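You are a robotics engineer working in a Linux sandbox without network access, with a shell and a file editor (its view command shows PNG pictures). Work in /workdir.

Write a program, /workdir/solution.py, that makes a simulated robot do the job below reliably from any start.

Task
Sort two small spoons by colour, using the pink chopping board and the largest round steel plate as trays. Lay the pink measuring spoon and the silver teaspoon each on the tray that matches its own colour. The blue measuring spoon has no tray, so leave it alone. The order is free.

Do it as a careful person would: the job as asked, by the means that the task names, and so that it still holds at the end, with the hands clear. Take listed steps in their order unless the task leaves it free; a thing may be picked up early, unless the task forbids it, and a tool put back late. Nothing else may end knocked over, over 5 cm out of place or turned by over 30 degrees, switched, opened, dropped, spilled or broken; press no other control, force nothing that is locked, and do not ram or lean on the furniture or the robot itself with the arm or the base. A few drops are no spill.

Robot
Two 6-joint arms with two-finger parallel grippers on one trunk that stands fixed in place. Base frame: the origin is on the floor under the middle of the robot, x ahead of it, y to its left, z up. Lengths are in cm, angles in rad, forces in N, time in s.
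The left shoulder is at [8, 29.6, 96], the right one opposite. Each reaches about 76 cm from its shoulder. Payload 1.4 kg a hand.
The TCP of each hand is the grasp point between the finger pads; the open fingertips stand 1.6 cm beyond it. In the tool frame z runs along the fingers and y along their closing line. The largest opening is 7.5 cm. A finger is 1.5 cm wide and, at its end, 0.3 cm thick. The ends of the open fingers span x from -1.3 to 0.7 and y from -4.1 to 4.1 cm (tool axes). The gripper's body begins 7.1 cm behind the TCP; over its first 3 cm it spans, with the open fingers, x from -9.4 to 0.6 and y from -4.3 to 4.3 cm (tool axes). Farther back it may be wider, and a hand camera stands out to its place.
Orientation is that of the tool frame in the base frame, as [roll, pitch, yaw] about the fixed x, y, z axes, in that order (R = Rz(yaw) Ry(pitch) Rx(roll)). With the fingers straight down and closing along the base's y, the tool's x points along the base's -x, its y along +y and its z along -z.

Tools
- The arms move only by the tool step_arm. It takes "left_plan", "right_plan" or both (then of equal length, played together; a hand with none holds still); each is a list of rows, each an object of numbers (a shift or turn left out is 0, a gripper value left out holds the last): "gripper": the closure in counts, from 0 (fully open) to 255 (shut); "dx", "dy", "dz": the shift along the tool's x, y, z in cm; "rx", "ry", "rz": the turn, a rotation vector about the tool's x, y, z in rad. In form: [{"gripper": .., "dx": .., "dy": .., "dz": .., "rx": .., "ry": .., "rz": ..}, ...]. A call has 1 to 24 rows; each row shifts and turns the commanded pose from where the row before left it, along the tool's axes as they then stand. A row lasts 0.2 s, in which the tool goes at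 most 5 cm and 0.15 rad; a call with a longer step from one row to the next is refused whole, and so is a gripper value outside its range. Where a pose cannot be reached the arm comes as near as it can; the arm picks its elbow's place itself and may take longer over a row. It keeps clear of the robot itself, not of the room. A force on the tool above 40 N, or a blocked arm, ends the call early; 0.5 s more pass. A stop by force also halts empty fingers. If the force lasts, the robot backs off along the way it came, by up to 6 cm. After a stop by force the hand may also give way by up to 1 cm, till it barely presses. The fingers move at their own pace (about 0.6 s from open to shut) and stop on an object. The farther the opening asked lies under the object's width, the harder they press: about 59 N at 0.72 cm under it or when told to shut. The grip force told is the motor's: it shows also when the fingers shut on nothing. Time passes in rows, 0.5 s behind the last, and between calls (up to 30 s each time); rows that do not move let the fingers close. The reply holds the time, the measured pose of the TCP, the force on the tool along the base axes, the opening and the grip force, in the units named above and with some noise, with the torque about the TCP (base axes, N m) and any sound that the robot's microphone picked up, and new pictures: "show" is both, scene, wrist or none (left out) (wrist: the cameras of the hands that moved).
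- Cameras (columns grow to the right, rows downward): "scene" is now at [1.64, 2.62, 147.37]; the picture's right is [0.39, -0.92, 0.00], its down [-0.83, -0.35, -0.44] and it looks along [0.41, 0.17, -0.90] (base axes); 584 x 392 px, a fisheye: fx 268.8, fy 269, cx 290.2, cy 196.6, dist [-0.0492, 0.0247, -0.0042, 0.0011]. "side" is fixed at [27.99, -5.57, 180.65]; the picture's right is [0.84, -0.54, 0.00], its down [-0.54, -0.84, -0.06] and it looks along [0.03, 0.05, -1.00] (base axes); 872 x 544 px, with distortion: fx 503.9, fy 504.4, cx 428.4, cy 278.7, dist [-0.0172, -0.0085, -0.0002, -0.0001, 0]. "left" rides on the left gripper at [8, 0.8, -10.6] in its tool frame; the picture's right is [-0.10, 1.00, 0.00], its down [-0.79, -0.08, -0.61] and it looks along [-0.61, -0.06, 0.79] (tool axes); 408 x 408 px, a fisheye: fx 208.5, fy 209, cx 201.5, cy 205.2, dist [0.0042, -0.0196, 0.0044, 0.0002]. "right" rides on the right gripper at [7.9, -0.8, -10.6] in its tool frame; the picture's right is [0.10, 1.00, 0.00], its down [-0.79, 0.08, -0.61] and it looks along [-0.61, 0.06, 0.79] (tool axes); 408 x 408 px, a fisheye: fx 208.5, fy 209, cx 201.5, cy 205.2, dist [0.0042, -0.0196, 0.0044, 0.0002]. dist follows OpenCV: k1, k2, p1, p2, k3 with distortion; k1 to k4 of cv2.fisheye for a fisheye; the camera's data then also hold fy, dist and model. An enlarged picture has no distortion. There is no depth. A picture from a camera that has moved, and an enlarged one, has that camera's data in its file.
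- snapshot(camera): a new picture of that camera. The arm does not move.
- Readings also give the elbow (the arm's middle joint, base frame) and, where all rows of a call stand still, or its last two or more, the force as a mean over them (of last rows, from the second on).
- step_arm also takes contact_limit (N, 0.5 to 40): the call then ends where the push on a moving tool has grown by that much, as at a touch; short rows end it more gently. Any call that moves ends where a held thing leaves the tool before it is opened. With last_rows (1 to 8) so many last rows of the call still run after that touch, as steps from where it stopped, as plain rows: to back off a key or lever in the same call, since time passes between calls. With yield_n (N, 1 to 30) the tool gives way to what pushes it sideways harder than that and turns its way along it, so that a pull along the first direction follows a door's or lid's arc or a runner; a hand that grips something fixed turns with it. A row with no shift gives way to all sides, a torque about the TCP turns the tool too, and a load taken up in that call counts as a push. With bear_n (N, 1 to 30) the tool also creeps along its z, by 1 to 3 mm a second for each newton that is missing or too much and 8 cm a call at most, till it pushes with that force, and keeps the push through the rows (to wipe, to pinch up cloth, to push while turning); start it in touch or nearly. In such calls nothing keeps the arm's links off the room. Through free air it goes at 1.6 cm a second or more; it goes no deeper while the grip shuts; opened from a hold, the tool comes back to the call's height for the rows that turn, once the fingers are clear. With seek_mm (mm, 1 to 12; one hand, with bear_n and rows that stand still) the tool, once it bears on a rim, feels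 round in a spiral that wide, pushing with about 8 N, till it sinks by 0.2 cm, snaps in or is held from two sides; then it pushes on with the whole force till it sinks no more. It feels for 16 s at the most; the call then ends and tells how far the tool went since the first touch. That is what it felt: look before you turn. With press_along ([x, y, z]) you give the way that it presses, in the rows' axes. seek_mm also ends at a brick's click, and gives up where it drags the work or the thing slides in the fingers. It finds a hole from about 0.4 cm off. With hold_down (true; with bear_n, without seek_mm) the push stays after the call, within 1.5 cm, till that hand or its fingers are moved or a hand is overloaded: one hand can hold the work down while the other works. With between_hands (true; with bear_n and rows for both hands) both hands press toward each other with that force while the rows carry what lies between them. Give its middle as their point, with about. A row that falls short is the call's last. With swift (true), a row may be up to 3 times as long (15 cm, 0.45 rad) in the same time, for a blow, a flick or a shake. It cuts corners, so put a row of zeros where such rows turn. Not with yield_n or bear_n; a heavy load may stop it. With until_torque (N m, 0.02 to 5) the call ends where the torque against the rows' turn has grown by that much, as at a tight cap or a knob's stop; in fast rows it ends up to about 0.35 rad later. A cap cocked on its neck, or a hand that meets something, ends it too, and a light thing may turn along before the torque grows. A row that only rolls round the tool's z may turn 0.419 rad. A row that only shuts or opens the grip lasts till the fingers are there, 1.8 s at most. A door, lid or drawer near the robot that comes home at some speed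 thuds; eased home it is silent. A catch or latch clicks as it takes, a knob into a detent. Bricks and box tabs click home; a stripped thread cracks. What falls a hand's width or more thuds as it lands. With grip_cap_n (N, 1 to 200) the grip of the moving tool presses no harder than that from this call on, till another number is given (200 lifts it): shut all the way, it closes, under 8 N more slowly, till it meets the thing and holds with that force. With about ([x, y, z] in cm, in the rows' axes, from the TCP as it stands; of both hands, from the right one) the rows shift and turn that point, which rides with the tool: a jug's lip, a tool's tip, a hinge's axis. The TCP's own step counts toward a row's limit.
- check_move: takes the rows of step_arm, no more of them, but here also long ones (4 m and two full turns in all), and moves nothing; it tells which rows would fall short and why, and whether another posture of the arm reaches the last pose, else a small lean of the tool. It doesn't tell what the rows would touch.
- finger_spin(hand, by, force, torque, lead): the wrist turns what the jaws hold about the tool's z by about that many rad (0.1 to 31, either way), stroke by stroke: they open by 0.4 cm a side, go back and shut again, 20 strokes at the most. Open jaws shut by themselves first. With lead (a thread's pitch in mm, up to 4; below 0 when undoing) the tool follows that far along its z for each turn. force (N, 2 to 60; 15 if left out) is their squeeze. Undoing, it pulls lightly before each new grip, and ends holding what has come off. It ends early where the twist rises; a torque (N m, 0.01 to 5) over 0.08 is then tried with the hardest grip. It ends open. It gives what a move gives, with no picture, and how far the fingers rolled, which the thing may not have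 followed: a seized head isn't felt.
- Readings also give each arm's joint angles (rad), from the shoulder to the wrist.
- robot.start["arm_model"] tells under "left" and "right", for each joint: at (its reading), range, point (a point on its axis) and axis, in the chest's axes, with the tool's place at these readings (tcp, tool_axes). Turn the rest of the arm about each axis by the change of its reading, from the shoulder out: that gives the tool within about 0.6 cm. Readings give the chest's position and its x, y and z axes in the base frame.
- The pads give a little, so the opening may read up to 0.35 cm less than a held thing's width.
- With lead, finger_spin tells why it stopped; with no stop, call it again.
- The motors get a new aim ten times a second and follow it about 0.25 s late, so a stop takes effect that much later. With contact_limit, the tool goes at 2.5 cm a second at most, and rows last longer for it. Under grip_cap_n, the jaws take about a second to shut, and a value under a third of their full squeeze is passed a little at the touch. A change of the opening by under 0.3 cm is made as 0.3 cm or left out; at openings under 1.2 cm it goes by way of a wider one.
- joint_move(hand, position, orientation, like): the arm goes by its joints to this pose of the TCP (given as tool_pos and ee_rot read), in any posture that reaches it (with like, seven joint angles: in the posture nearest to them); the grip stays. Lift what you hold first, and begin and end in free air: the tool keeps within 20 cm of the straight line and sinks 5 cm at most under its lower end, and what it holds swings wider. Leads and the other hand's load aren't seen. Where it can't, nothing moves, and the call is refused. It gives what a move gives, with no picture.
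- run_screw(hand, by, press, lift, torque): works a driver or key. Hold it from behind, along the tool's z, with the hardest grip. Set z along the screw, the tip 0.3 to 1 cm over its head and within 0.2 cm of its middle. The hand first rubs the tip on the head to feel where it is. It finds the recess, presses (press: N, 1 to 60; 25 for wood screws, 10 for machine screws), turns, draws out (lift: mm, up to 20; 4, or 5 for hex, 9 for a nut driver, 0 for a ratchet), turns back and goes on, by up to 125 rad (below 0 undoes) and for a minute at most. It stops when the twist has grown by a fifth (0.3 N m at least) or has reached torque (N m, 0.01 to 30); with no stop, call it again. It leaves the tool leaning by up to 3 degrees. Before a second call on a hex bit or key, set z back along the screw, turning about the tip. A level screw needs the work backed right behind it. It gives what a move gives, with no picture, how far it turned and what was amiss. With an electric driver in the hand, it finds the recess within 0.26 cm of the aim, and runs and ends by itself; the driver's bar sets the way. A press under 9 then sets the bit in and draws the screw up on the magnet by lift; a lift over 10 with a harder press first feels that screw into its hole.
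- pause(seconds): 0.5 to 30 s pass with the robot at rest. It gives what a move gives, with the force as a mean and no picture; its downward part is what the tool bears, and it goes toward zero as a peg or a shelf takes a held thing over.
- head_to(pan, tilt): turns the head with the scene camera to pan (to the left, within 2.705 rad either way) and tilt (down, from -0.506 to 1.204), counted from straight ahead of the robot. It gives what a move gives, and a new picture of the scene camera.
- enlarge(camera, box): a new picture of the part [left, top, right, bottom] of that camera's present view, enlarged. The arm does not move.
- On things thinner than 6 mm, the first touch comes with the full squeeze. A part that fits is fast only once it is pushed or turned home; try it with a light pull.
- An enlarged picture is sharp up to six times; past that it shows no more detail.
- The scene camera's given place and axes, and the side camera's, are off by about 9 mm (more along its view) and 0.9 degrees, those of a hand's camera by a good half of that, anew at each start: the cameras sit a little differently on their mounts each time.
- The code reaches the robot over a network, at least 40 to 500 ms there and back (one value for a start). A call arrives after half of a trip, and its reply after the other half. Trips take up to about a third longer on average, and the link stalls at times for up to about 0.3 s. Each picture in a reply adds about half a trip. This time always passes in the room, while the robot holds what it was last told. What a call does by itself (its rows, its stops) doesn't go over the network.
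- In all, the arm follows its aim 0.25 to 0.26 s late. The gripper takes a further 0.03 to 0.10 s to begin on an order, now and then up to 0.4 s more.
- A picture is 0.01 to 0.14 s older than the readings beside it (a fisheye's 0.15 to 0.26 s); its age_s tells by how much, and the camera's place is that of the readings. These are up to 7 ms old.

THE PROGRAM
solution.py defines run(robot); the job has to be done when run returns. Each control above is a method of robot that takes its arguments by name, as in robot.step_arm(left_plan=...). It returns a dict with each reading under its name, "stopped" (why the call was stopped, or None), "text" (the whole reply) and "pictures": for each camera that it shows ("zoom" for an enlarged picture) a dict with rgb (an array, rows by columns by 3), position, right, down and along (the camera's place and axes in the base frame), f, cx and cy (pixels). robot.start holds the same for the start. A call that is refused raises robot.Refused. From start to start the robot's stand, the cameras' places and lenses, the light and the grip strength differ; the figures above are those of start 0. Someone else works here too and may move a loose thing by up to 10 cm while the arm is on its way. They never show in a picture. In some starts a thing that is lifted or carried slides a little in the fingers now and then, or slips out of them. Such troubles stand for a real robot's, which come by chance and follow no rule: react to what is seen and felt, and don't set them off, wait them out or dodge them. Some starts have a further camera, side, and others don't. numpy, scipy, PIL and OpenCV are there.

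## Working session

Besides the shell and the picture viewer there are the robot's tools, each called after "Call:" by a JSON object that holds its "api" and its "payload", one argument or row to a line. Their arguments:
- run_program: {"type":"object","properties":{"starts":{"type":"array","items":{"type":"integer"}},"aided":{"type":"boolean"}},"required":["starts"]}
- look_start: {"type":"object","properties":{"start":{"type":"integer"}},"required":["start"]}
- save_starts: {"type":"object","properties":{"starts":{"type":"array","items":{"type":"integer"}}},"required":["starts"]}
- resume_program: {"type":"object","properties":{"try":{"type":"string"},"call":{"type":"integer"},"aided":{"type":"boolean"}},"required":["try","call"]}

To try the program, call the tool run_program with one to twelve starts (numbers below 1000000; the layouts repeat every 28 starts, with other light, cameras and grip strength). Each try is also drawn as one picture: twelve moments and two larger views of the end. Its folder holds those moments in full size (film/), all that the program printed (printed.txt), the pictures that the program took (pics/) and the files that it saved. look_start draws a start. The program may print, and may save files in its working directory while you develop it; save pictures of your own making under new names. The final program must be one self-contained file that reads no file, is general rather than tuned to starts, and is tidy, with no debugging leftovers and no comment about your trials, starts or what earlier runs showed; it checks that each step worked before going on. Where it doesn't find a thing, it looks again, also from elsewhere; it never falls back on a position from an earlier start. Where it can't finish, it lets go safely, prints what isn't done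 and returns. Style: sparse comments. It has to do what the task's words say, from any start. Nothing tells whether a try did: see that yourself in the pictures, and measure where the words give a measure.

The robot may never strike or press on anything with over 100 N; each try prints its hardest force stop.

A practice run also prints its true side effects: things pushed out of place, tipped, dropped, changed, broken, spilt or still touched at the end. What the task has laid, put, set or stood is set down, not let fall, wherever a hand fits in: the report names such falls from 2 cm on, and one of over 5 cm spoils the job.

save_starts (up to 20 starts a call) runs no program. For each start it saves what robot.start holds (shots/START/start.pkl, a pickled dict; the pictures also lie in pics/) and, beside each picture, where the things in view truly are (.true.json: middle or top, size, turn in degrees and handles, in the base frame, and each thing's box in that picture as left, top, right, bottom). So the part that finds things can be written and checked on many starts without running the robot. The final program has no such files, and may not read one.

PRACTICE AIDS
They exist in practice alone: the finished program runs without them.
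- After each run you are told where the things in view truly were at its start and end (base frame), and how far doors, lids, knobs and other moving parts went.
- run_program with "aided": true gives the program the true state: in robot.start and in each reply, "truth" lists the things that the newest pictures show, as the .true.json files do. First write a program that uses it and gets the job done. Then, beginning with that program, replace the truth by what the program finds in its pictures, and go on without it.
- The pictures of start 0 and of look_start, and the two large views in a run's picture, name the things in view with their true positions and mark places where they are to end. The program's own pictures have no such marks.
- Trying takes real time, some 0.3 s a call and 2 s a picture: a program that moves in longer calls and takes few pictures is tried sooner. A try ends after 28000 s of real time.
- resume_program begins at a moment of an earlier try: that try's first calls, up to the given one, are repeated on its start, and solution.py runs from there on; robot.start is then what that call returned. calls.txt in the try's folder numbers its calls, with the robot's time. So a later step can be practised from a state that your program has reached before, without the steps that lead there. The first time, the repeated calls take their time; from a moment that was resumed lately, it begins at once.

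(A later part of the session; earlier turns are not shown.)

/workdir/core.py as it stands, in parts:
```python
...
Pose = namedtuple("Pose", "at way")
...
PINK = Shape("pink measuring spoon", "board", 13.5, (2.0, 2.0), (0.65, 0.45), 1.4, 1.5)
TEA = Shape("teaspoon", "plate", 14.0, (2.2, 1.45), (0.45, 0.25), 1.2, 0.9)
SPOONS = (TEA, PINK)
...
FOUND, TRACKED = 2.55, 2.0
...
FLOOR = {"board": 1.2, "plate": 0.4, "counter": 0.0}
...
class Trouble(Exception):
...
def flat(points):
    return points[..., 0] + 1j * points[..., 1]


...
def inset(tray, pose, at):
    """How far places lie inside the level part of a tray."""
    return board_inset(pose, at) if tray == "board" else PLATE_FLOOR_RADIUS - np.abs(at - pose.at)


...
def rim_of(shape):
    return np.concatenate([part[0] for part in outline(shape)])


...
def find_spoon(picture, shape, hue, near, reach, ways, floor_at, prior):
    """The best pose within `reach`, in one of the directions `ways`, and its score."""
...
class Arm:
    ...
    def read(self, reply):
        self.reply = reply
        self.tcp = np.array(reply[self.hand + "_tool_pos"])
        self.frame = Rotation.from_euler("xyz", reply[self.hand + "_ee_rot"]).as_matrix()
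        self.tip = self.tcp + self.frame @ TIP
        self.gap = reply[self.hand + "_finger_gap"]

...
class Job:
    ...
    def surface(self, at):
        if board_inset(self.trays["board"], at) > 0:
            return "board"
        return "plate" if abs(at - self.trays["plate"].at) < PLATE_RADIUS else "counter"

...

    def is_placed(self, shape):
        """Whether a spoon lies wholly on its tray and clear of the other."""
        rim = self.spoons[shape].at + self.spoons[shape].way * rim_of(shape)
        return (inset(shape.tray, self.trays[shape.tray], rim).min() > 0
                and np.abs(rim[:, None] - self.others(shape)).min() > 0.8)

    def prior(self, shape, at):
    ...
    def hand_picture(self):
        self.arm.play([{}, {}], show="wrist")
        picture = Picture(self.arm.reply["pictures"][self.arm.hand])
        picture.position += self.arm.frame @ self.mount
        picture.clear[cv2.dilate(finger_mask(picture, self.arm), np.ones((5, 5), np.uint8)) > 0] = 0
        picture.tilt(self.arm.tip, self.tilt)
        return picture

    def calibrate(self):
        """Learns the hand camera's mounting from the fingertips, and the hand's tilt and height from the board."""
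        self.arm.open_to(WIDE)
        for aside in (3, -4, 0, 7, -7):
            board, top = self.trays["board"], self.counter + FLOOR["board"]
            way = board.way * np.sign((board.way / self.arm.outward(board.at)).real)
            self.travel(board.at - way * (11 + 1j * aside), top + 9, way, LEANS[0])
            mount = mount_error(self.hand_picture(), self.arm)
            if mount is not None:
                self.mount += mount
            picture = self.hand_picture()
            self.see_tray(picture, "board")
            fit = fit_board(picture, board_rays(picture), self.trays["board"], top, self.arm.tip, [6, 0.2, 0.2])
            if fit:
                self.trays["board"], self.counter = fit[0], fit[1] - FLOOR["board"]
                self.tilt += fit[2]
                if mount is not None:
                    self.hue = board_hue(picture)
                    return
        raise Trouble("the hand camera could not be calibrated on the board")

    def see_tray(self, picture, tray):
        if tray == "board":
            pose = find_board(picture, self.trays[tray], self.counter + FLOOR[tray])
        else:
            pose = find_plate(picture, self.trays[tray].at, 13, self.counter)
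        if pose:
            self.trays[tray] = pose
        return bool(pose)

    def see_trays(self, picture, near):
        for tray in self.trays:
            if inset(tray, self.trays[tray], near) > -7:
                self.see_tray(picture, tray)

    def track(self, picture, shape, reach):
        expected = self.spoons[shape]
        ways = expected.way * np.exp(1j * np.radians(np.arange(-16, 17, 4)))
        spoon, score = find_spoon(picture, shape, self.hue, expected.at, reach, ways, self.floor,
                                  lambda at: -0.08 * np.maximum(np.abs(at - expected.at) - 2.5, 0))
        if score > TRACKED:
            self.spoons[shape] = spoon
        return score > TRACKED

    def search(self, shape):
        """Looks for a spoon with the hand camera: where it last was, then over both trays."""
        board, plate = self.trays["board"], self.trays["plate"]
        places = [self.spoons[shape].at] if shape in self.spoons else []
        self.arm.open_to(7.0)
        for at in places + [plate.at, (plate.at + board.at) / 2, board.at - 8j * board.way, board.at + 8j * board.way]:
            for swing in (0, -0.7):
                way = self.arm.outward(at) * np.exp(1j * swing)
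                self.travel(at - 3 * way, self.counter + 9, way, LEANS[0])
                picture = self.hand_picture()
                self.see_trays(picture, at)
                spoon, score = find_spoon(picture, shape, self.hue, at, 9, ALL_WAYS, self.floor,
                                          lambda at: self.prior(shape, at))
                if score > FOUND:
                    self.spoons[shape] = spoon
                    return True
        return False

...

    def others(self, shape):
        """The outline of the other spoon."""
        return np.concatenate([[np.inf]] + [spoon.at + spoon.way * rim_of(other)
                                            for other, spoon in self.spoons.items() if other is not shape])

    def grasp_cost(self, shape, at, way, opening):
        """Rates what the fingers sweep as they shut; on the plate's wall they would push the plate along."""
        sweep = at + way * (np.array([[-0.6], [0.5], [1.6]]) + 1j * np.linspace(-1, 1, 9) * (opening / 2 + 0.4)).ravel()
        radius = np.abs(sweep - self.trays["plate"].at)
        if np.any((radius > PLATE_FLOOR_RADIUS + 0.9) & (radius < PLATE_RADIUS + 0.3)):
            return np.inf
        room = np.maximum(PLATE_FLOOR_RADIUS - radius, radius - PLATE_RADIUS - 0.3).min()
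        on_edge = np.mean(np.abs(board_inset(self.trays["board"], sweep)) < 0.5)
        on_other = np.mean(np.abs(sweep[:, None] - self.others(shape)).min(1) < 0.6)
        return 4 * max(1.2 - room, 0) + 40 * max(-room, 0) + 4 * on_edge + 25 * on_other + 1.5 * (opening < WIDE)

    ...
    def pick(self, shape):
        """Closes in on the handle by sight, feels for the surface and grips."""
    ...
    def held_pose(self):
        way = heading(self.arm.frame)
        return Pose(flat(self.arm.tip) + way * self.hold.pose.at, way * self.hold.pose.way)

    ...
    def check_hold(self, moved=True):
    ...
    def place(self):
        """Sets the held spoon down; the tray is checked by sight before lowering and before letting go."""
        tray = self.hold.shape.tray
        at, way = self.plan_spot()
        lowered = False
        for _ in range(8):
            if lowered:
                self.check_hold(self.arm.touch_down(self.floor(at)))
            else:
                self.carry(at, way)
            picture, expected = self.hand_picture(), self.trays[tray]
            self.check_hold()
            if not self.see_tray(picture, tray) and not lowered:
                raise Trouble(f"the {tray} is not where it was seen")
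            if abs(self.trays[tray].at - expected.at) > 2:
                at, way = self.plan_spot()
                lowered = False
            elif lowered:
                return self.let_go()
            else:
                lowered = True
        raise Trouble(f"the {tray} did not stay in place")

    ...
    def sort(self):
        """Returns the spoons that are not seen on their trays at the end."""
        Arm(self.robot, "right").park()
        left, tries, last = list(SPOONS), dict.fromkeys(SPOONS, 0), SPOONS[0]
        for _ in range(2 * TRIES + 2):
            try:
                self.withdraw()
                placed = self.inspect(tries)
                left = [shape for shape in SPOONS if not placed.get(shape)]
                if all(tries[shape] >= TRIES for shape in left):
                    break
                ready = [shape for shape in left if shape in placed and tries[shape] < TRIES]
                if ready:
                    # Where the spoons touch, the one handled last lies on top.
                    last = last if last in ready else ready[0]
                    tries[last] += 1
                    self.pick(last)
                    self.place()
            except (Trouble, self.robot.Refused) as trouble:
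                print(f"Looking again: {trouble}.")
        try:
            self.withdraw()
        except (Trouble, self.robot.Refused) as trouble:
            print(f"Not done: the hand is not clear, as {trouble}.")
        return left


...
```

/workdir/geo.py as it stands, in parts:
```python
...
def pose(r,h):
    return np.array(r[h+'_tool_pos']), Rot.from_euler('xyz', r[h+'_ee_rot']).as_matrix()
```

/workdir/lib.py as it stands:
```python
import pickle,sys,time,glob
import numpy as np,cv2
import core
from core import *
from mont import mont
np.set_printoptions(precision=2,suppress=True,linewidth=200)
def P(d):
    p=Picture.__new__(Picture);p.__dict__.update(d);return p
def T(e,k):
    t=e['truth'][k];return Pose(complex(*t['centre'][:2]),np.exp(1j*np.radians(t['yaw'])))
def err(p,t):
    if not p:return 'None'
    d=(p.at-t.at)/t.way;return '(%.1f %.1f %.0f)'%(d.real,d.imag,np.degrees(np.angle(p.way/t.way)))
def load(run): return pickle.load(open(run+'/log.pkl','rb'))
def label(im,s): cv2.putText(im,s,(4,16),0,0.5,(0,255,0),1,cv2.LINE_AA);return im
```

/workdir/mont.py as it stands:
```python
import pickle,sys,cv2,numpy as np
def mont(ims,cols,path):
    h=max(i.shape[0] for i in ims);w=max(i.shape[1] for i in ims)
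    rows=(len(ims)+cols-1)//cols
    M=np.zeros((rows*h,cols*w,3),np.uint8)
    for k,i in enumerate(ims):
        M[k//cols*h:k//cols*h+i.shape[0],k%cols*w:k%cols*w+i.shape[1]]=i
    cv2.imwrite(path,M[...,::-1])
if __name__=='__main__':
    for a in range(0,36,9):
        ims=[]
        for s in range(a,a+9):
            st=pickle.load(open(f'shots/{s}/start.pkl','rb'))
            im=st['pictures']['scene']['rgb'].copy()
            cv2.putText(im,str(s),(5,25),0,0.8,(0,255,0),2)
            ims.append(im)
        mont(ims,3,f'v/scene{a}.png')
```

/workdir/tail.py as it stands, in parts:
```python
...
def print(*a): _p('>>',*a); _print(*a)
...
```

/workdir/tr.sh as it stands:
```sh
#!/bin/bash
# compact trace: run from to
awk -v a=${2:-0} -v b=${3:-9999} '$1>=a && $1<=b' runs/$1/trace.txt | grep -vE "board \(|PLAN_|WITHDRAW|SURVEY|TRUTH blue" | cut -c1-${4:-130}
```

View /workdir/runs/027_start611112/film.png

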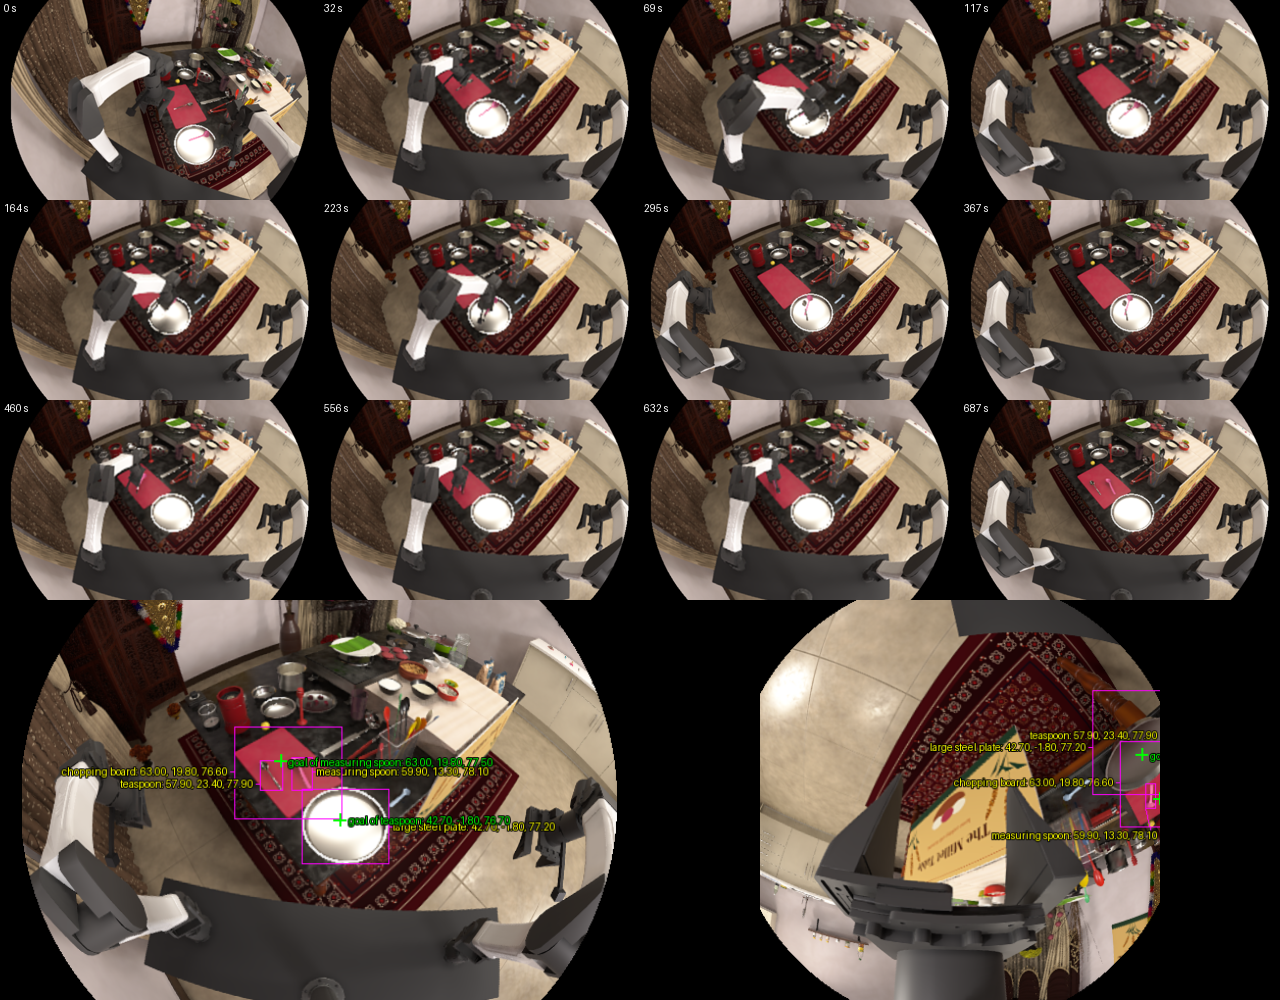

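```bash
cd /workdir && ls -d runs/*/ | wc -l; ls runs/*/log.pkl | wc -l; ls runs/*/log.pkl | cut -d/ -f2 | cut -c1-3 | sort | uniq -c | tr '\n' ' '; nproc
cat > an50.py <<'E'
from lib import *
from multiprocessing import Pool
rng=np.random.default_rng(0)
def one(f):
    out=[]
    try: L=pickle.load(open(f,'rb'))
    except Exception as ex: return out
    hue=None;ctr=None
    for i,e in enumerate(L):
        if e['kind']=='spoon' and e['pic']['fisheye'] is not None: hue=e['hue'];ctr=e['floor']
        if e['kind']!='plate' or e['pic']['fisheye'] is None or not e['out'] or hue is None: continue
        if not all(k in e['truth'] for k in('pink','tea','plate')): continue
        pl=T(e,'plate');pic=P(e['pic']);off=e['out'][0]-pl.at
        if abs(flat(pic.position)-pl.at)>25 or pic.position[2]>110: continue
        for k,sh in(('pink',PINK),('tea',TEA)):
            t=T(e,k);z=e['truth'][k]['centre'][2]
            if abs(t.at-pl.at)>9 or z>77.4: continue
            if e['holding'] and k=='tea' and e['truth']['pink']['centre'][2]<77.4: continue
            o=T(e,'tea' if k=='pink' else 'pink')
            if not e['holding'] and (abs(o.at-pl.at)>9 or k=='pink'): continue
            exp=Pose(t.at+off+0.6*(rng.normal()+1j*rng.normal()),t.way)
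            ways=exp.way*np.exp(1j*np.radians(np.arange(-16,17,4)))
            s,sc=find_spoon(pic,sh,hue,exp.at,9 if e['holding'] else 3,ways,lambda at:e['floor']+0.4,lambda at:-0.08*np.maximum(np.abs(at-exp.at)-2.5,0))
            d=(s.at-off-t.at)/t.way
            out.append((f.split('/')[1],e['t'],k,e['holding'],pic.position[2]-e['floor'],sc,d.real,d.imag,np.degrees(np.angle(s.way/t.way))))
    return out
if __name__=='__main__':
    fs=[f for f in sorted(glob.glob('runs/*/log.pkl')) if int(f[5:8])>=11]
    with Pool() as p: R=sum(p.map(one,fs),[])
    pickle.dump(R,open('an50.pkl','wb'))
    for k,h in(('pink',True),('tea',False),('tea',True)):
        r=np.array([x[4:] for x in R if x[2]==k and x[3]==h])
        if not len(r): continue
        for name,m in(('high',r[:,0]>8.5),('low',r[:,0]<=8.5)):
            a=r[m]
            if not len(a): continue
            ok=a[a[:,1]>FOUND]
            print(k,'holding' if h else 'approach',name,len(a),'found',len(ok),'score pct',np.percentile(a[:,1],[5,25,50]))
            if len(ok): print('    |along|',np.percentile(abs(ok[:,2]),[50,90,100]),'|across|',np.percentile(abs(ok[:,3]),[50,90,100]),'|deg|',np.percentile(abs(ok[:,4]),[50,90,100]))
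E
OMP_NUM_THREADS=1 timeout 550 python an50.py
```

```text
129
77
      1 003       2 005       1 006       1 007       3 008      12 009      12 010       8 011       8 012      10 013       8 014       2 016       8 024       1 027 2
pink holding high 91 found 91 score pct [2.96 3.28 3.59]
    |along| [0.45 1.11 1.54] |across| [0.45 0.85 1.46] |deg| [1.81 5.   7.24]
tea approach high 208 found 182 score pct [1.86 3.03 3.35]
    |along| [0.26 0.76 1.36] |across| [0.3  0.63 1.29] |deg| [1.73 3.2  6.95]
```

```bash
cd /workdir && python - <<'E'
s=open('core.py').read()
def rep(a,b):
    global s
    assert s.count(a)==1,(s.count(a),a)
    s=s.replace(a,b)

rep('''    def is_placed(self, shape):
        """Whether a spoon lies wholly on its tray and clear of the other."""
        rim = self.spoons[shape].at + self.spoons[shape].way * rim_of(shape)
        return (inset(shape.tray, self.trays[shape.tray], rim).min() > 0
                and np.abs(rim[:, None] - self.others(shape)).min() > 0.8)
''','''    def others(self, shape):
        """The outline of the other spoon."""
        return np.concatenate([[np.inf]] + [spoon.at + spoon.way * rim_of(other)
                                            for other, spoon in self.spoons.items() if other is not shape])

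    def room(self, shape, pose):
        """The gap between a spoon at this pose and the other one."""
        return np.abs(pose.at + pose.way * rim_of(shape)[:, None] - self.others(shape)).min()

    def is_placed(self, shape):
        """Whether a spoon lies wholly on its tray and clear of the other."""
        spoon = self.spoons[shape]
        margin = inset(shape.tray, self.trays[shape.tray], spoon.at + spoon.way * rim_of(shape)).min()
        return margin > 0 and self.room(shape, spoon) > 0.8
''')
rep('''    def others(self, shape):
        """The outline of the other spoon."""
        return np.concatenate([[np.inf]] + [spoon.at + spoon.way * rim_of(other)
                                            for other, spoon in self.spoons.items() if other is not shape])

    def grasp_cost(''','''    def grasp_cost(''')
rep('''                self.trays["board"], self.counter = fit[0], fit[1] - FLOOR["board"]
''','''                self.update_tray("board", fit[0])
                self.counter = fit[1] - FLOOR["board"]
''')
rep('''    def see_tray(self, picture, tray):
''','''    def update_tray(self, tray, pose):
        """What lies on a tray goes along, whether the tray was moved or another camera sees it elsewhere."""
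        for shape, spoon in self.spoons.items():
            if self.surface(spoon.at) == tray:
                self.spoons[shape] = Pose(spoon.at + pose.at - self.trays[tray].at, spoon.way)
        self.trays[tray] = pose

    def see_tray(self, picture, tray):
''')
rep('''        if pose:
            self.trays[tray] = pose
        return bool(pose)
''','''        if pose:
            self.update_tray(tray, pose)
        return bool(pose)
''')
rep('''    def track(self, picture, shape, reach):
''','''    def track(self, picture, shape, reach, needed=TRACKED):
''')
rep('''        if score > TRACKED:
            self.spoons[shape] = spoon
        return score > TRACKED
''','''        if score > needed:
            self.spoons[shape] = spoon
        return score > needed

    def see_other(self, picture, shape, near, reach):
        for other, spoon in self.spoons.items():
            if other is not shape and abs(spoon.at - near) < 14:
                self.track(picture, other, reach, FOUND)
''')
rep('''            self.see_trays(picture, at)
            if not self.track(picture, shape, 9):
''','''            self.see_trays(picture, at)
            self.see_other(picture, shape, at, 3)
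            if not self.track(picture, shape, 9):
''')
rep('''        """Sets the held spoon down; the tray is checked by sight before lowering and before letting go."""
        tray = self.hold.shape.tray
''','''        """Sets the held spoon down; the spot is checked by sight before lowering and before letting go."""
        shape, tray = self.hold.shape, self.hold.shape.tray
''')
rep('''            picture, expected = self.hand_picture(), self.trays[tray]
            self.check_hold()
            if not self.see_tray(picture, tray) and not lowered:
                raise Trouble(f"the {tray} is not where it was seen")
            if abs(self.trays[tray].at - expected.at) > 2:
''','''            picture, expected, room = self.hand_picture(), self.trays[tray], self.room(shape, self.held_pose())
            self.check_hold()
            if not self.see_tray(picture, tray) and not lowered:
                raise Trouble(f"the {tray} is not where it was seen")
            if not lowered:
                self.see_other(picture, shape, at, 9)
            if abs(self.trays[tray].at - expected.at) > 2 or self.room(shape, self.held_pose()) < min(room - 1, 2):
''')
rep('''        left, tries, last = list(SPOONS), dict.fromkeys(SPOONS, 0), SPOONS[0]
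''','''        left, order, tries = list(SPOONS), list(SPOONS), dict.fromkeys(SPOONS, 0)
''')
rep('''                left = [shape for shape in SPOONS if not placed.get(shape)]
''','''                left = [shape for shape in order if not placed.get(shape)]
''')
rep('''                    # Where the spoons touch, the one handled last lies on top.
                    last = last if last in ready else ready[0]
                    tries[last] += 1
                    self.pick(last)
                    self.place()
''','''                    tries[ready[0]] += 1
                    # After a failed pick the other spoon comes first; after a slip this one, as it may lie on top.
                    order.sort(key=lambda shape: shape is ready[0])
                    self.pick(ready[0])
                    order.reverse()
                    self.place()
''')
open('core.py','w').write(s)
E
python -c "import core" && awk 'length>120' core.py; cat core.py tail.py > solution.py; cat tail_drop.py
```

```text
_RNG=np.random.default_rng(int(_tm.time()*1000)%100000)
_DROP=[None];_N={TEA:2,PINK:2}
_MV=Arm.move
def _move(a,tip,frame=None,step=3.0):
    s=_J[0]
    if s and s.hold and _DROP[0] and step==1.5:
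        r0,r1=(abs(flat(p)-s.trays['plate'].at) for p in (a.aim[0],tip))
        if (r0-_DROP[0])*(r1-_DROP[0])<0:
            f=(r0-_DROP[0])/(r0-r1);_DROP[0]=None
            _MV(a,a.aim[0]+f*(tip-a.aim[0]),a.aim[1]@turn(f*turn_of(a.aim[1].T@frame)),step)
            _p('DROP',s.hold.shape.name,'r %.1f'%abs(flat(a.tip)-s.trays['plate'].at))
            a.open_to(1.9);s.let_go();raise Trouble('dropped')
    return _MV(a,tip,frame,step)
Arm.move=_move
_PL=Job.place
def _place(s):
    sh=s.hold.shape;r=abs(flat(s.arm.tip)-s.trays['plate'].at);_DROP[0]=None
    if _N[sh]:
        _N[sh]-=1;_DROP[0]=_RNG.uniform(min(4,r),min(r,18)) if sh is TEA else _RNG.uniform(r,max(r,19))
    try:_PL(s)
    finally:_DROP[0]=None
Job.place=_place
```

Call:
{"api": "run_program", "payload": {
  "starts": [611112,677778,655556],
  "aided": true
}}

```text
start 611112: the program ran to its end; ended at 419 s after 256 calls; force stops 0; side effects: none; picture: runs/028_start611112/film.png
truly, at the start (base frame, cm): measuring spoon middle [44.2, 0.7, 77.2], turned -45.0 degrees; chopping board middle [62.9, 19.8, 76.6], turned -45.0 degrees; teaspoon middle [60.8, 17.7, 77.9], turned -45.0 degrees; large steel plate middle [38.9, 0.7, 77.2], turned -45.0 degrees; measuring spoon middle [54.3, -18.9, 76.6], turned -45.0 degrees; small spoon middle [64.9, -15.7, 82.3], turned -134.0 degrees; long spoon middle [66.7, -18.4, 88.0], turned -151.0 degrees; long spoon middle [68.5, -18.7, 86.1], turned -116.0 degrees; small spoon middle [67.7, -12.5, 81.4], turned 45.0 degrees; long spoon middle [68.9, -20.4, 88.0], turned -163.0 degrees; long spoon middle [70.0, -13.9, 88.0], turned 73.0 degrees; long spoon middle [71.0, -21.8, 87.0], turned -118.0 degrees; cutlery caddy middle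 [70.1, -17.8, 83.4], turned -45.0 degrees; drink stirrer middle [73.1, -16.3, 89.8], turned 56.0 degrees; drink stirrer middle [72.7, -23.6, 88.4], turned -136.0 degrees; long spoon middle [72.7, -24.3, 88.0], turned -97.0 degrees
truly, at the end (base frame, cm): measuring spoon middle [56.5, 14.6, 78.1], turned -44.0 degrees; chopping board middle [62.9, 19.8, 76.6], turned -45.0 degrees; teaspoon middle [37.6, -1.8, 77.1], turned -63.0 degrees; large steel plate middle [39.5, 0.5, 77.2], turned -46.0 degrees
truly, parts that move: mixer safety pin slides from 0 (shut) to 4 (open) mm: -0 at the start, -0 to -0 on the way, -0 at the end; mixer drive coupling turns from 0 (shut) to 360 (open) degrees: 0 at the start, 0 to 0 on the way, 0 at the end
Looking again: the teaspoon slipped out of the fingers.
Looking again: the teaspoon slipped out of the fingers.
Looking again: the teaspoon slipped out of the fingers.
Done: both spoons lie on their trays.

start 677778: the program ran to its end; ended at 312 s after 211 calls; force stops 0; side effects: none; picture: runs/028_start677778/film.png
truly, at the start (base frame, cm): measuring spoon middle [44.2, 0.7, 77.2], turned -45.0 degrees; chopping board middle [62.9, 19.8, 76.6], turned -45.0 degrees; teaspoon middle [60.8, 17.7, 77.9], turned -45.0 degrees; large steel plate middle [38.9, 0.7, 77.2], turned -45.0 degrees; measuring spoon middle [54.3, -18.9, 76.6], turned -45.0 degrees
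truly, at the end (base frame, cm): measuring spoon middle [57.9, 14.6, 78.1], turned -43.0 degrees; chopping board middle [62.9, 19.8, 76.6], turned -45.0 degrees; teaspoon middle [37.6, -1.7, 77.1], turned -34.0 degrees; large steel plate middle [39.6, -0.2, 77.2], turned -44.0 degrees
truly, parts that move: mixer drive coupling turns from 0 (shut) to 360 (open) degrees: 0 at the start, 0 to 0 on the way, 0 at the end; mixer rotor turns from 0 (shut) to 360 (open) degrees: 0 at the start, 0 to 0 on the way, 0 at the end
Looking again: the teaspoon slipped out of the fingers.
Looking again: the teaspoon slipped out of the fingers.
Looking again: the teaspoon slipped out of the fingers.
Done: both spoons lie on their trays.

start 655556: the program ran to its end; ended at 183 s after 129 calls; force stops 0; side effects: none; picture: runs/028_start655556/film.png
truly, at the start (base frame, cm): measuring spoon middle [40.6, -2.9, 77.2], turned -45.0 degrees; chopping board middle [59.4, 16.3, 76.6], turned -45.0 degrees; teaspoon middle [57.3, 14.2, 77.9], turned -45.0 degrees; large steel plate middle [35.4, -2.8, 77.2], turned -45.0 degrees; measuring spoon middle [50.7, -22.4, 76.6], turned -45.0 degrees; small spoon middle [61.3, -19.3, 82.3], turned -134.0 degrees; long spoon middle [63.2, -21.9, 88.0], turned -151.0 degrees; small spoon middle [64.1, -16.0, 81.4], turned 45.0 degrees; long spoon middle [66.5, -17.4, 88.0], turned 73.0 degrees; long spoon middle [65.0, -22.2, 86.1], turned -116.0 degrees; long spoon middle [65.4, -23.9, 88.0], turned -163.0 degrees; cutlery caddy middle [66.6, -21.3, 83.4], turned -45.0 degrees; drink stirrer middle [69.5, -19.8, 89.8], turned 56.0 degrees; long spoon middle [67.4, -25.3, 87.0], turned -118.0 degrees;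 drink stirrer middle [69.2, -27.1, 88.4], turned -136.0 degrees; long spoon middle [70.3, -21.9, 87.4], turned 16.0 degrees
truly, at the end (base frame, cm): measuring spoon middle [57.9, 18.6, 78.1], turned -42.0 degrees; chopping board middle [59.4, 16.3, 76.6], turned -45.0 degrees; teaspoon middle [33.3, -3.8, 77.1], turned -52.0 degrees; large steel plate middle [35.6, -3.6, 77.2], turned -44.0 degrees; measuring spoon middle [50.7, -22.4, 76.6], turned -45.0 degrees
Done: both spoons lie on their trays.
```

```bash
cd /workdir && ./tr.sh 028_start611112 0 700 130 | grep -v '   #' | grep -v -E 'CROSSING|cross \[\]|CARRY|board~'
```

```text
   0.0       TRUTH pink [44.2, 0.7, 77.2] -45.0 20 [75.7, 78.8]
   0.0       TRUTH board [62.9, 19.8, 76.6] -45.0 0 [76.0, 77.2]
   0.0       TRUTH tea [60.8, 17.7, 77.9] -45.0 0 [77.2, 78.6]
   0.0       TRUTH plate [38.9, 0.7, 77.2] -45.0 0 [76.0, 78.4]
   7.2 plate (36.7 -0.7 0) err(-0.6 -2.6 45) 0.3s
   7.2 plate (37.5 -0.5 0) err(-0.1 -1.9 45) 0.1s
   7.2 spoon tea zoom (59.7 16.4 -44) 3.58 err(0.2 -1.7 1) 4.7s
   7.2 spoon pink zoom (43.0 -1.0 -47) 3.50 err(0.4 -2.0 -2) 3.3s
   7.2 CALIBRATE
  20.2 mount [ 1.04  0.26 -1.33]
  21.6 PICK teaspoon
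  21.6   plan (60.2+19.2j) -44.0 [30.] (3.4,) 0.3s
  24.9 track tea hand (60.0 17.7 -44) 3.92 err(-0.6 -0.5 1) 0.2s
  24.9   plan (59.3+18.4j) -44.0 [28.] (3.4,) 0.2s
  28.0 track tea hand (59.7 17.6 -45) 4.36 err(-0.7 -0.8 0) 0.2s
  30.7 track tea hand (59.8 17.6 -44) 4.29 err(-0.6 -0.7 1) 0.2s
  45.6 track tea hand (59.6 18.0 -44) 3.43 err(-1.1 -0.6 1) 0.1s
  49.2 PLACE
  49.2   plan (35.4-1.4j) -59.0 [] () 0.0s
  52.5 LET_GO
  57.9 >> Looking again: the teaspoon slipped out of the fingers.
  63.7       TRUTH tea [59.9, 18.1, 77.9] -47.0 13 [76.9, 79.0]
  63.7 plate (36.7 -0.6 0) err(-0.6 -2.5 45) 0.4s
  63.7 plate (37.5 -0.4 0) err(-0.2 -1.7 45) 0.1s
  63.7 spoon tea zoom (58.9 16.7 -46) 3.19 err(0.3 -1.7 1) 3.1s
  63.7 spoon pink zoom (43.1 -1.0 -47) 3.46 err(0.4 -2.0 -2) 2.4s
  63.7 PICK teaspoon
  63.7   plan (58.2+17.4j) -46.0 [28.] (3.4,) 0.1s
  77.1 track tea hand (59.0 18.7 -44) 4.03 err(-1.1 -0.3 3) 0.2s
  77.1   plan (58.3+19.3j) -44.0 [26.] (3.4,) 0.1s
  80.1       TRUTH tea [63.2, 21.9, 77.9] -29.0 13 [76.9, 79.0]
  80.1 track tea hand (62.0 22.1 -28) 3.86 err(-1.1 -0.4 1) 0.2s
  80.1   plan (61.2+22.5j) -28.0 [30.] (3.4,) 0.3s
  83.6 track tea hand (62.1 22.5 -26) 4.03 err(-1.2 0.0 3) 0.2s
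  83.6   plan (61.3+22.9j) -26.0 [30.] (3.4,) 0.3s
  86.8 track tea hand (62.1 21.9 -28) 4.28 err(-1.0 -0.6 1) 0.2s
  89.6 track tea hand (61.9 22.0 -27) 4.08 err(-1.2 -0.5 2) 0.2s
 106.8 track tea hand (62.0 22.1 -26) 3.28 err(-1.1 -0.4 3) 0.2s
 110.4 PLACE
 110.4   plan (35.2-0.8j) -56.0 [] () 0.0s
 113.5   cross [(np.complex128(49.1+11.6j), 36), (np.complex128(42.5+5.7j), 36)]
 117.1 LET_GO
 120.3 >> Looking again: the teaspoon slipped out of the fingers.
 127.7       TRUTH tea [57.7, 19.9, 77.9] -11.0 18 [76.8, 79.1]
 127.7 plate (36.7 -0.6 0) err(-0.6 -2.5 45) 0.4s
 127.7 plate (37.3 -0.4 0) err(-0.3 -1.9 45) 0.1s
 127.7 spoon tea zoom (56.8 18.6 -12) 4.35 err(-0.6 -1.5 -1) 3.3s
 127.7 spoon pink zoom (43.0 -1.0 -47) 3.49 err(0.4 -2.0 -2) 2.4s
 127.7 PICK teaspoon
 127.7   plan (55.9+18.7j) -12.0 [20.] (3.4,) 0.0s
 140.8 track tea hand (57.0 20.5 -11) 3.52 err(-0.8 0.5 -0) 0.2s
 140.8   plan (56.1+20.7j) -11.0 [18.] (3.4,) 0.0s
 143.7 track tea hand (56.6 20.3 -10) 4.36 err(-1.1 0.2 1) 0.2s
 158.5 track tea hand (56.4 20.3 -10) 4.32 err(-1.4 0.2 1) 0.2s
 162.2 PLACE
 162.2   plan (35.3-1.4j) -61.0 [] () 0.0s
 164.9   cross [(np.complex128(48.6+12.8j), 39), (np.complex128(42.2+6j), 39)]
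 169.7 LET_GO
 172.9 >> Looking again: the teaspoon slipped out of the fingers.
 178.4       TRUTH tea [52.1, 15.2, 77.9] 13.0 18 [76.8, 79.1]
 178.4 plate (36.7 -0.6 0) err(-0.6 -2.5 45) 0.4s
 178.4 plate (37.5 -0.4 0) err(-0.2 -1.8 45) 0.1s
 178.4 spoon tea zoom (50.9 13.7 12) 4.18 err(-1.5 -1.2 -1) 3.0s
 178.4 spoon pink zoom (43.0 -1.0 -47) 3.51 err(0.4 -2.0 -2) 2.3s
 178.4 PICK teaspoon
 178.4   plan (50+13.6j) 12.0 [18.] (3.4,) 0.0s
 191.3 track tea hand (51.7 16.3 12) 3.08 err(-0.2 1.1 -1) 0.2s
 191.3   plan (50.8+16.1j) 12.0 [18.] (3.4,) 0.0s
 194.3 track tea hand (51.5 16.0 12) 4.06 err(-0.5 0.9 -1) 0.2s
 212.6 track tea hand (51.5 15.9 13) 3.84 err(-0.4 0.8 -0) 0.1s
 216.6 PLACE
 216.6   plan (35.4-1.1j) -63.0 [] () 0.0s
 219.7   cross [(np.complex128(48+13j), 42), (np.complex128(41.7+5.9j), 42)]
 235.9       TRUTH tea [35.4, -2.9, 81.4] -64.0 11 [80.3, 82.4]
 235.9 plate (40.0 3.6 0) err(-1.2 2.8 45) 0.1s
 235.9 track pink hand (45.0 2.7 -44) 3.79 err(-0.9 2.0 1) 0.2s
 235.9   plan (37.7+1.8j) -38.0 [] () 0.0s
 240.2       TRUTH tea [37.8, -0.1, 81.3] -41.0 11 [80.1, 82.6]
 240.2 plate (40.0 3.4 0) err(-1.1 2.7 45) 0.1s
 240.2 track pink hand (44.9 2.7 -45) 3.77 err(-0.9 1.9 0) 0.1s
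 261.9       TRUTH tea [38.4, -0.6, 77.1] -40.0 11 [76.1, 78.1]
 261.9 plate (39.2 1.7 0) err(-0.5 1.0 45) 0.1s
 261.9   plan (37+1.1j) -63.0 [] () 0.0s
 269.1       TRUTH tea [36.9, -0.8, 81.5] -64.0 12 [80.0, 83.1]
 269.1 plate (40.2 2.9 0) err(-0.7 2.5 45) 0.1s
 269.1 track pink hand (44.8 2.6 -46) 3.75 err(-0.9 1.8 -1) 0.1s
 295.1       TRUTH tea [37.6, -1.5, 77.1] -64.0 10 [76.1, 78.1]
 295.1 plate (40.2 3.3 0) err(-1.0 2.8 45) 0.1s
 295.1 LET_GO
 310.0       TRUTH pink [44.7, 0.6, 77.2] -45.0 20 [75.7, 78.8]
 310.0       TRUTH tea [37.8, -1.7, 77.1] -63.0 18 [76.0, 78.3]
 310.0       TRUTH plate [39.7, 0.7, 77.2] -45.0 0 [76.0, 78.4]
 310.0 plate (37.6 -0.6 0) err(-0.6 -2.4 45) 0.4s
 310.0 plate (38.0 -0.4 0) err(-0.4 -2.0 45) 0.1s
 310.0 spoon tea zoom (36.4 -3.2 -64) 3.52 err(0.7 -1.9 -1) 3.0s
 310.0 spoon pink zoom (43.6 -1.2 -47) 3.42 err(0.5 -2.0 -2) 2.4s
 310.0 PICK pink measuring spoon
 310.0   plan (43-0.5j) -47.0 [18.] (3.4,) 0.0s
 323.4 plate (40.8 3.0 0) err(-0.9 2.4 45) 0.1s
 323.4 track tea hand (38.2 0.5 -63) 3.40 err(-1.8 1.3 0) 0.1s
 323.4 track pink hand (45.2 2.5 -46) 3.91 err(-1.0 1.7 -1) 0.1s
 323.4   plan (44.6+3.2j) -46.0 [18.] (3.4,) 0.0s
 326.4 plate (40.9 2.6 0) err(-0.5 2.2 45) 0.1s
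 326.4 track tea hand (38.1 0.6 -63) 3.26 err(-1.9 1.3 -0) 0.2s
 326.4 track pink hand (45.0 2.5 -46) 4.18 err(-1.1 1.6 -1) 0.1s
 326.4   plan (44.4+3.2j) -46.0 [18.] (3.4,) 0.0s
 329.4 plate (40.8 2.3 0) err(-0.4 1.9 45) 0.1s
 329.4 track tea hand (37.9 0.1 -63) 3.08 err(-1.6 0.9 -0) 0.2s
 329.4 track pink hand (44.8 2.2 -46) 4.13 err(-1.1 1.2 -1) 0.1s
 332.1 track pink hand (44.7 2.2 -47) 4.27 err(-1.1 1.2 -2) 0.1s
 349.2 track pink hand (44.6 2.2 -46) 3.40 err(-1.3 1.0 -1) 0.1s
 352.7 PLACE
 352.7   plan (53.6+13.4j) -46.0 [] () 4.4s
 360.2   cross [(np.complex128(47.3+6.4j), 27), (np.complex128(53.6+13.4j), 27)]
 378.2       TRUTH pink [55.4, 11.7, 81.5] -44.0 22 [79.9, 83.2]
 378.2       TRUTH plate [39.5, 0.5, 77.2] -46.0 0 [76.0, 78.4]
 378.2   plan (54.6+16j) -46.0 [] () 2.8s
 383.6       TRUTH pink [56.6, 14.5, 81.3] -44.0 22 [79.7, 83.0]
 399.4       TRUTH pink [56.5, 14.6, 78.1] -44.0 23 [76.5, 79.7]
 399.4 LET_GO
 411.3 plate (37.4 -0.8 0) err(-0.5 -2.5 46) 0.4s
 411.3 plate (38.2 -0.8 0) err(0.0 -1.9 46) 0.1s
 411.3 spoon tea zoom (36.2 -3.3 -64) 3.55 err(0.7 -1.9 -1) 3.1s
 411.3 spoon pink zoom (55.6 13.1 -45) 4.13 err(0.4 -1.7 -1) 2.5s
 419.2 >> Done: both spoons lie on their trays.
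```

```bash
cd /workdir && (cat core.py tail.py; echo 'SPOONS=(PINK,TEA)') > solution.py
```

```text
(no output)
```

Call:
{"api": "run_program", "payload": {
  "starts": [230,611112,600001,622223,644445,258],
  "aided": true
}}

```text
start 230: the program ran to its end; ended at 206 s after 123 calls; force stops 0; side effects: none; picture: runs/029_start230/film.png
truly, at the start (base frame, cm): measuring spoon middle [37.1, 0.7, 77.2], turned -45.0 degrees; chopping board middle [55.9, 19.8, 76.6], turned -45.0 degrees; teaspoon middle [53.7, 17.7, 77.9], turned -45.0 degrees; large steel plate middle [31.8, 0.7, 77.2], turned -45.0 degrees; measuring spoon middle [47.2, -18.9, 76.6], turned -45.0 degrees; long spoon middle [59.7, -18.4, 88.0], turned -151.0 degrees; small spoon middle [57.8, -15.7, 82.3], turned -134.0 degrees; mixer safety pin middle [74.9, 42.0, 90.9], slid to -0.0 (shut 0.0, open 0.4); long spoon middle [61.5, -18.7, 86.1], turned -116.0 degrees; long spoon middle [61.9, -20.4, 88.0], turned -163.0 degrees; long spoon middle [63.0, -13.9, 88.0], turned 73.0 degrees; small spoon middle [60.6, -12.5, 81.4], turned 45.0 degrees; mixer drive coupling middle [76.6, 43.7, 90.7], turned to 0.0 degrees (shut 0.0, open 360.0); small lemon middle [75.2, 31.3, 77.7]; mini mixer middle [76.6, 43.7, 84.5], turned -45.0 degrees; long spoon middle [63.9, -21.7, 87.0], turned -118.0 degrees
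truly, at the end (base frame, cm): measuring spoon middle [58.3, 23.6, 78.1], turned -10.0 degrees; chopping board middle [55.9, 19.8, 76.6], turned -45.0 degrees; teaspoon middle [33.2, -0.3, 77.1], turned -43.0 degrees; large steel plate middle [32.6, 0.4, 77.2], turned -46.0 degrees; measuring spoon middle [47.2, -18.9, 76.6], turned -45.0 degrees; long spoon middle [59.7, -18.4, 88.0], turned -151.0 degrees; long spoon middle [61.9, -20.4, 88.0], turned -163.0 degrees
truly, parts that move: mixer safety pin slides from 0 (shut) to 4 (open) mm: -0 at the start, -0 to -0 on the way, -0 at the end; mixer drive coupling turns from 0 (shut) to 360 (open) degrees: 0 at the start, 0 to 0 on the way, 0 at the end
Done: both spoons lie on their trays.

start 611112: the program ran to its end; ended at 466 s after 260 calls; force stops 0; side effects: none; picture: runs/029_start611112/film.png
truly, at the start (base frame, cm): measuring spoon middle [44.2, 0.7, 77.2], turned -45.0 degrees; chopping board middle [62.9, 19.8, 76.6], turned -45.0 degrees; teaspoon middle [60.8, 17.7, 77.9], turned -45.0 degrees; large steel plate middle [38.9, 0.7, 77.2], turned -45.0 degrees; measuring spoon middle [54.3, -18.9, 76.6], turned -45.0 degrees; small spoon middle [64.9, -15.7, 82.3], turned -134.0 degrees; long spoon middle [66.7, -18.4, 88.0], turned -151.0 degrees; long spoon middle [68.5, -18.7, 86.1], turned -116.0 degrees; small spoon middle [67.7, -12.5, 81.4], turned 45.0 degrees; long spoon middle [68.9, -20.4, 88.0], turned -163.0 degrees; long spoon middle [70.0, -13.9, 88.0], turned 73.0 degrees; long spoon middle [71.0, -21.8, 87.0], turned -118.0 degrees; cutlery caddy middle [70.1, -17.8, 83.4], turned -45.0 degrees; drink stirrer middle [73.1, -16.3, 89.8],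 turned 56.0 degrees; drink stirrer middle [72.7, -23.6, 88.4], turned -136.0 degrees; long spoon middle [72.7, -24.3, 88.0], turned -97.0 degrees
truly, at the end (base frame, cm): measuring spoon middle [55.5, 12.3, 78.1], turned -42.0 degrees; chopping board middle [63.0, 19.8, 76.6], turned -45.0 degrees; teaspoon middle [42.2, 0.8, 77.1], turned -17.0 degrees; large steel plate middle [39.5, 0.6, 77.2], turned -46.0 degrees
truly, parts that move: mixer safety pin slides from 0 (shut) to 4 (open) mm: -0 at the start, -0 to -0 on the way, -0 at the end; mixer drive coupling turns from 0 (shut) to 360 (open) degrees: 0 at the start, 0 to 0 on the way, 0 at the end
Looking again: the teaspoon is not seen between the fingers.
Looking again: the teaspoon is not seen between the fingers.
Looking again: the teaspoon is not seen between the fingers.
Looking again: the teaspoon is not seen between the fingers.
Looking again: the teaspoon is not seen between the fingers.
Done: both spoons lie on their trays.

start 600001: the program ran to its end; ended at 181 s after 128 calls; force stops 0; side effects: none; picture: runs/029_start600001/film.png
truly, at the start (base frame, cm): measuring spoon middle [40.6, -2.9, 77.2], turned -45.0 degrees; chopping board middle [59.4, 16.3, 76.6], turned -45.0 degrees; teaspoon middle [57.3, 14.1, 77.9], turned -45.0 degrees; large steel plate middle [35.4, -2.8, 77.2], turned -45.0 degrees; measuring spoon middle [50.7, -22.5, 76.6], turned -45.0 degrees; small spoon middle [61.3, -19.3, 82.3], turned -134.0 degrees; long spoon middle [63.2, -21.9, 88.0], turned -151.0 degrees; small spoon middle [64.1, -16.1, 81.4], turned 45.0 degrees; long spoon middle [65.0, -22.3, 86.1], turned -116.0 degrees; long spoon middle [66.5, -17.4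, 88.0], turned 73.0 degrees; long spoon middle [65.4, -24.0, 88.0], turned -163.0 degrees; cutlery caddy middle [66.6, -21.4, 83.4], turned -45.0 degrees; long spoon middle [67.4, -25.3, 87.0], turned -118.0 degrees; drink stirrer middle [69.5, -19.8, 89.8], turned 56.0 degrees; drink stirrer middle [69.2, -27.1, 88.4], turned -136.0 degrees; long spoon middle [70.2, -21.9, 87.4], turned 16.0 degrees
truly, at the end (base frame, cm): measuring spoon middle [50.7, 7.1, 78.1], turned -43.0 degrees; chopping board middle [59.4, 16.3, 76.6], turned -45.0 degrees; teaspoon middle [36.4, -2.4, 77.1], turned -45.0 degrees; large steel plate middle [35.9, -3.0, 77.2], turned -47.0 degrees; measuring spoon middle [50.7, -22.5, 76.6], turned -45.0 degrees; long spoon middle [63.2, -21.9, 88.0], turned -151.0 degrees
truly, parts that move: mixer rotor turns from 0 (shut) to 360 (open) degrees: 0 at the start, 0 to 0 on the way, 0 at the end
Done: both spoons lie on their trays.

start 622223: the program ran to its end; ended at 249 s after 157 calls; force stops 0; side effects: none; picture: runs/029_start622223/film.png
truly, at the start (base frame, cm): measuring spoon middle [44.2, 0.7, 77.2], turned -45.0 degrees; chopping board middle [62.9, 19.8, 76.6], turned -45.0 degrees; teaspoon middle [60.8, 17.7, 77.9], turned -45.0 degrees; large steel plate middle [38.9, 0.7, 77.2], turned -45.0 degrees; measuring spoon middle [54.3, -18.9, 76.6], turned -45.0 degrees; long spoon middle [66.7, -18.4, 88.0], turned -151.0 degrees
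truly, at the end (base frame, cm): measuring spoon middle [53.4, 11.2, 78.1], turned -27.0 degrees; chopping board middle [62.9, 19.8, 76.6], turned -45.0 degrees; teaspoon middle [38.3, 1.8, 77.1], turned -2.0 degrees; large steel plate middle [39.0, 0.6, 77.2], turned -45.0 degrees; measuring spoon middle [54.3, -18.9, 76.6], turned -45.0 degrees
truly, parts that move: mixer safety pin slides from 0 (shut) to 4 (open) mm: -0 at the start, -0 to -0 on the way, -0 at the end; mixer drive coupling turns from 0 (shut) to 360 (open) degrees: 0 at the start, 0 to 0 on the way, 0 at the end
Looking again: the teaspoon slipped out of the fingers.
Done: both spoons lie on their trays.

start 644445: the program ran to its end; ended at 185 s after 131 calls; force stops 0; side effects: none; picture: runs/029_start644445/film.png
truly, at the start (base frame, cm): measuring spoon middle [40.6, -2.9, 77.2], turned -45.0 degrees; chopping board middle [59.4, 16.3, 76.6], turned -45.0 degrees; teaspoon middle [57.3, 14.2, 77.9], turned -45.0 degrees; large steel plate middle [35.4, -2.8, 77.2], turned -45.0 degrees; measuring spoon middle [50.7, -22.4, 76.6], turned -45.0 degrees; long spoon middle [63.2, -21.9, 88.0], turned -151.0 degrees; long spoon middle [65.4, -23.9, 88.0], turned -163.0 degrees; long spoon middle [65.0, -22.2, 86.1], turned -116.0 degrees; small spoon middle [61.3, -19.3, 82.3], turned -134.0 degrees; long spoon middle [67.4, -25.3, 87.0], turned -118.0 degrees; drink stirrer middle [69.2, -27.1, 88.4], turned -136.0 degrees; long spoon middle [69.2, -27.8, 88.0], turned -97.0 degrees
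truly, at the end (base frame, cm): measuring spoon middle [51.5, 9.4, 78.0], turned -45.0 degrees; chopping board middle [59.4, 16.3, 76.6], turned -45.0 degrees; teaspoon middle [36.4, -0.9, 77.1], turned -47.0 degrees; large steel plate middle [35.4, -3.0, 77.2], turned -43.0 degrees; measuring spoon middle [50.7, -22.4, 76.6], turned -45.0 degrees; long spoon middle [63.2, -21.9, 88.0], turned -151.0 degrees
Done: both spoons lie on their trays.

start 258: the program ran to its end; ended at 168 s after 124 calls; force stops 0; side effects: none; picture: runs/029_start258/film.png
truly, at the start (base frame, cm): measuring spoon middle [37.1, 0.7, 77.2], turned -45.0 degrees; chopping board middle [55.9, 19.8, 76.6], turned -45.0 degrees; teaspoon middle [53.7, 17.7, 77.9], turned -45.0 degrees; large steel plate middle [31.8, 0.7, 77.2], turned -45.0 degrees; measuring spoon middle [47.2, -18.9, 76.6], turned -45.0 degrees; small spoon middle [57.8, -15.7, 82.3], turned -134.0 degrees; long spoon middle [59.7, -18.4, 88.0], turned -151.0 degrees; long spoon middle [61.5, -18.7, 86.1], turned -116.0 degrees; small spoon middle [60.6, -12.5, 81.4], turned 45.0 degrees; long spoon middle [61.9, -20.4, 88.0], turned -163.0 degrees; long spoon middle [63.0, -13.9, 88.0], turned 73.0 degrees; long spoon middle [63.9, -21.8, 87.0], turned -118.0 degrees; cutlery caddy middle [63.1, -17.8, 83.4], turned -45.0 degrees; drink stirrer middle [66.0, -16.3, 89.8], turned 56.0 degrees; drink stirrer middle [65.7, -23.6, 88.4], turned -136.0 degrees; long spoon middle [65.7, -24.3, 88.0], turned -97.0 degrees
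truly, at the end (base frame, cm): measuring spoon middle [58.3, 23.3, 78.1], turned -30.0 degrees; chopping board middle [55.9, 19.8, 76.6], turned -45.0 degrees; teaspoon middle [32.5, 1.1, 77.1], turned -46.0 degrees; large steel plate middle [32.5, 0.6, 77.2], turned -46.0 degrees; measuring spoon middle [47.2, -18.9, 76.6], turned -45.0 degrees; long spoon middle [59.7, -18.4, 88.0], turned -151.0 degrees; long spoon middle [61.9, -20.4, 88.0], turned -163.0 degrees
truly, parts that move: mixer safety pin slides from 0 (shut) to 4 (open) mm: -0 at the start, -0 to -0 on the way, -0 at the end; mixer drive coupling turns from 0 (shut) to 360 (open) degrees: 0 at the start, 0 to 0 on the way, 0 at the end
Done: both spoons lie on their trays.
```

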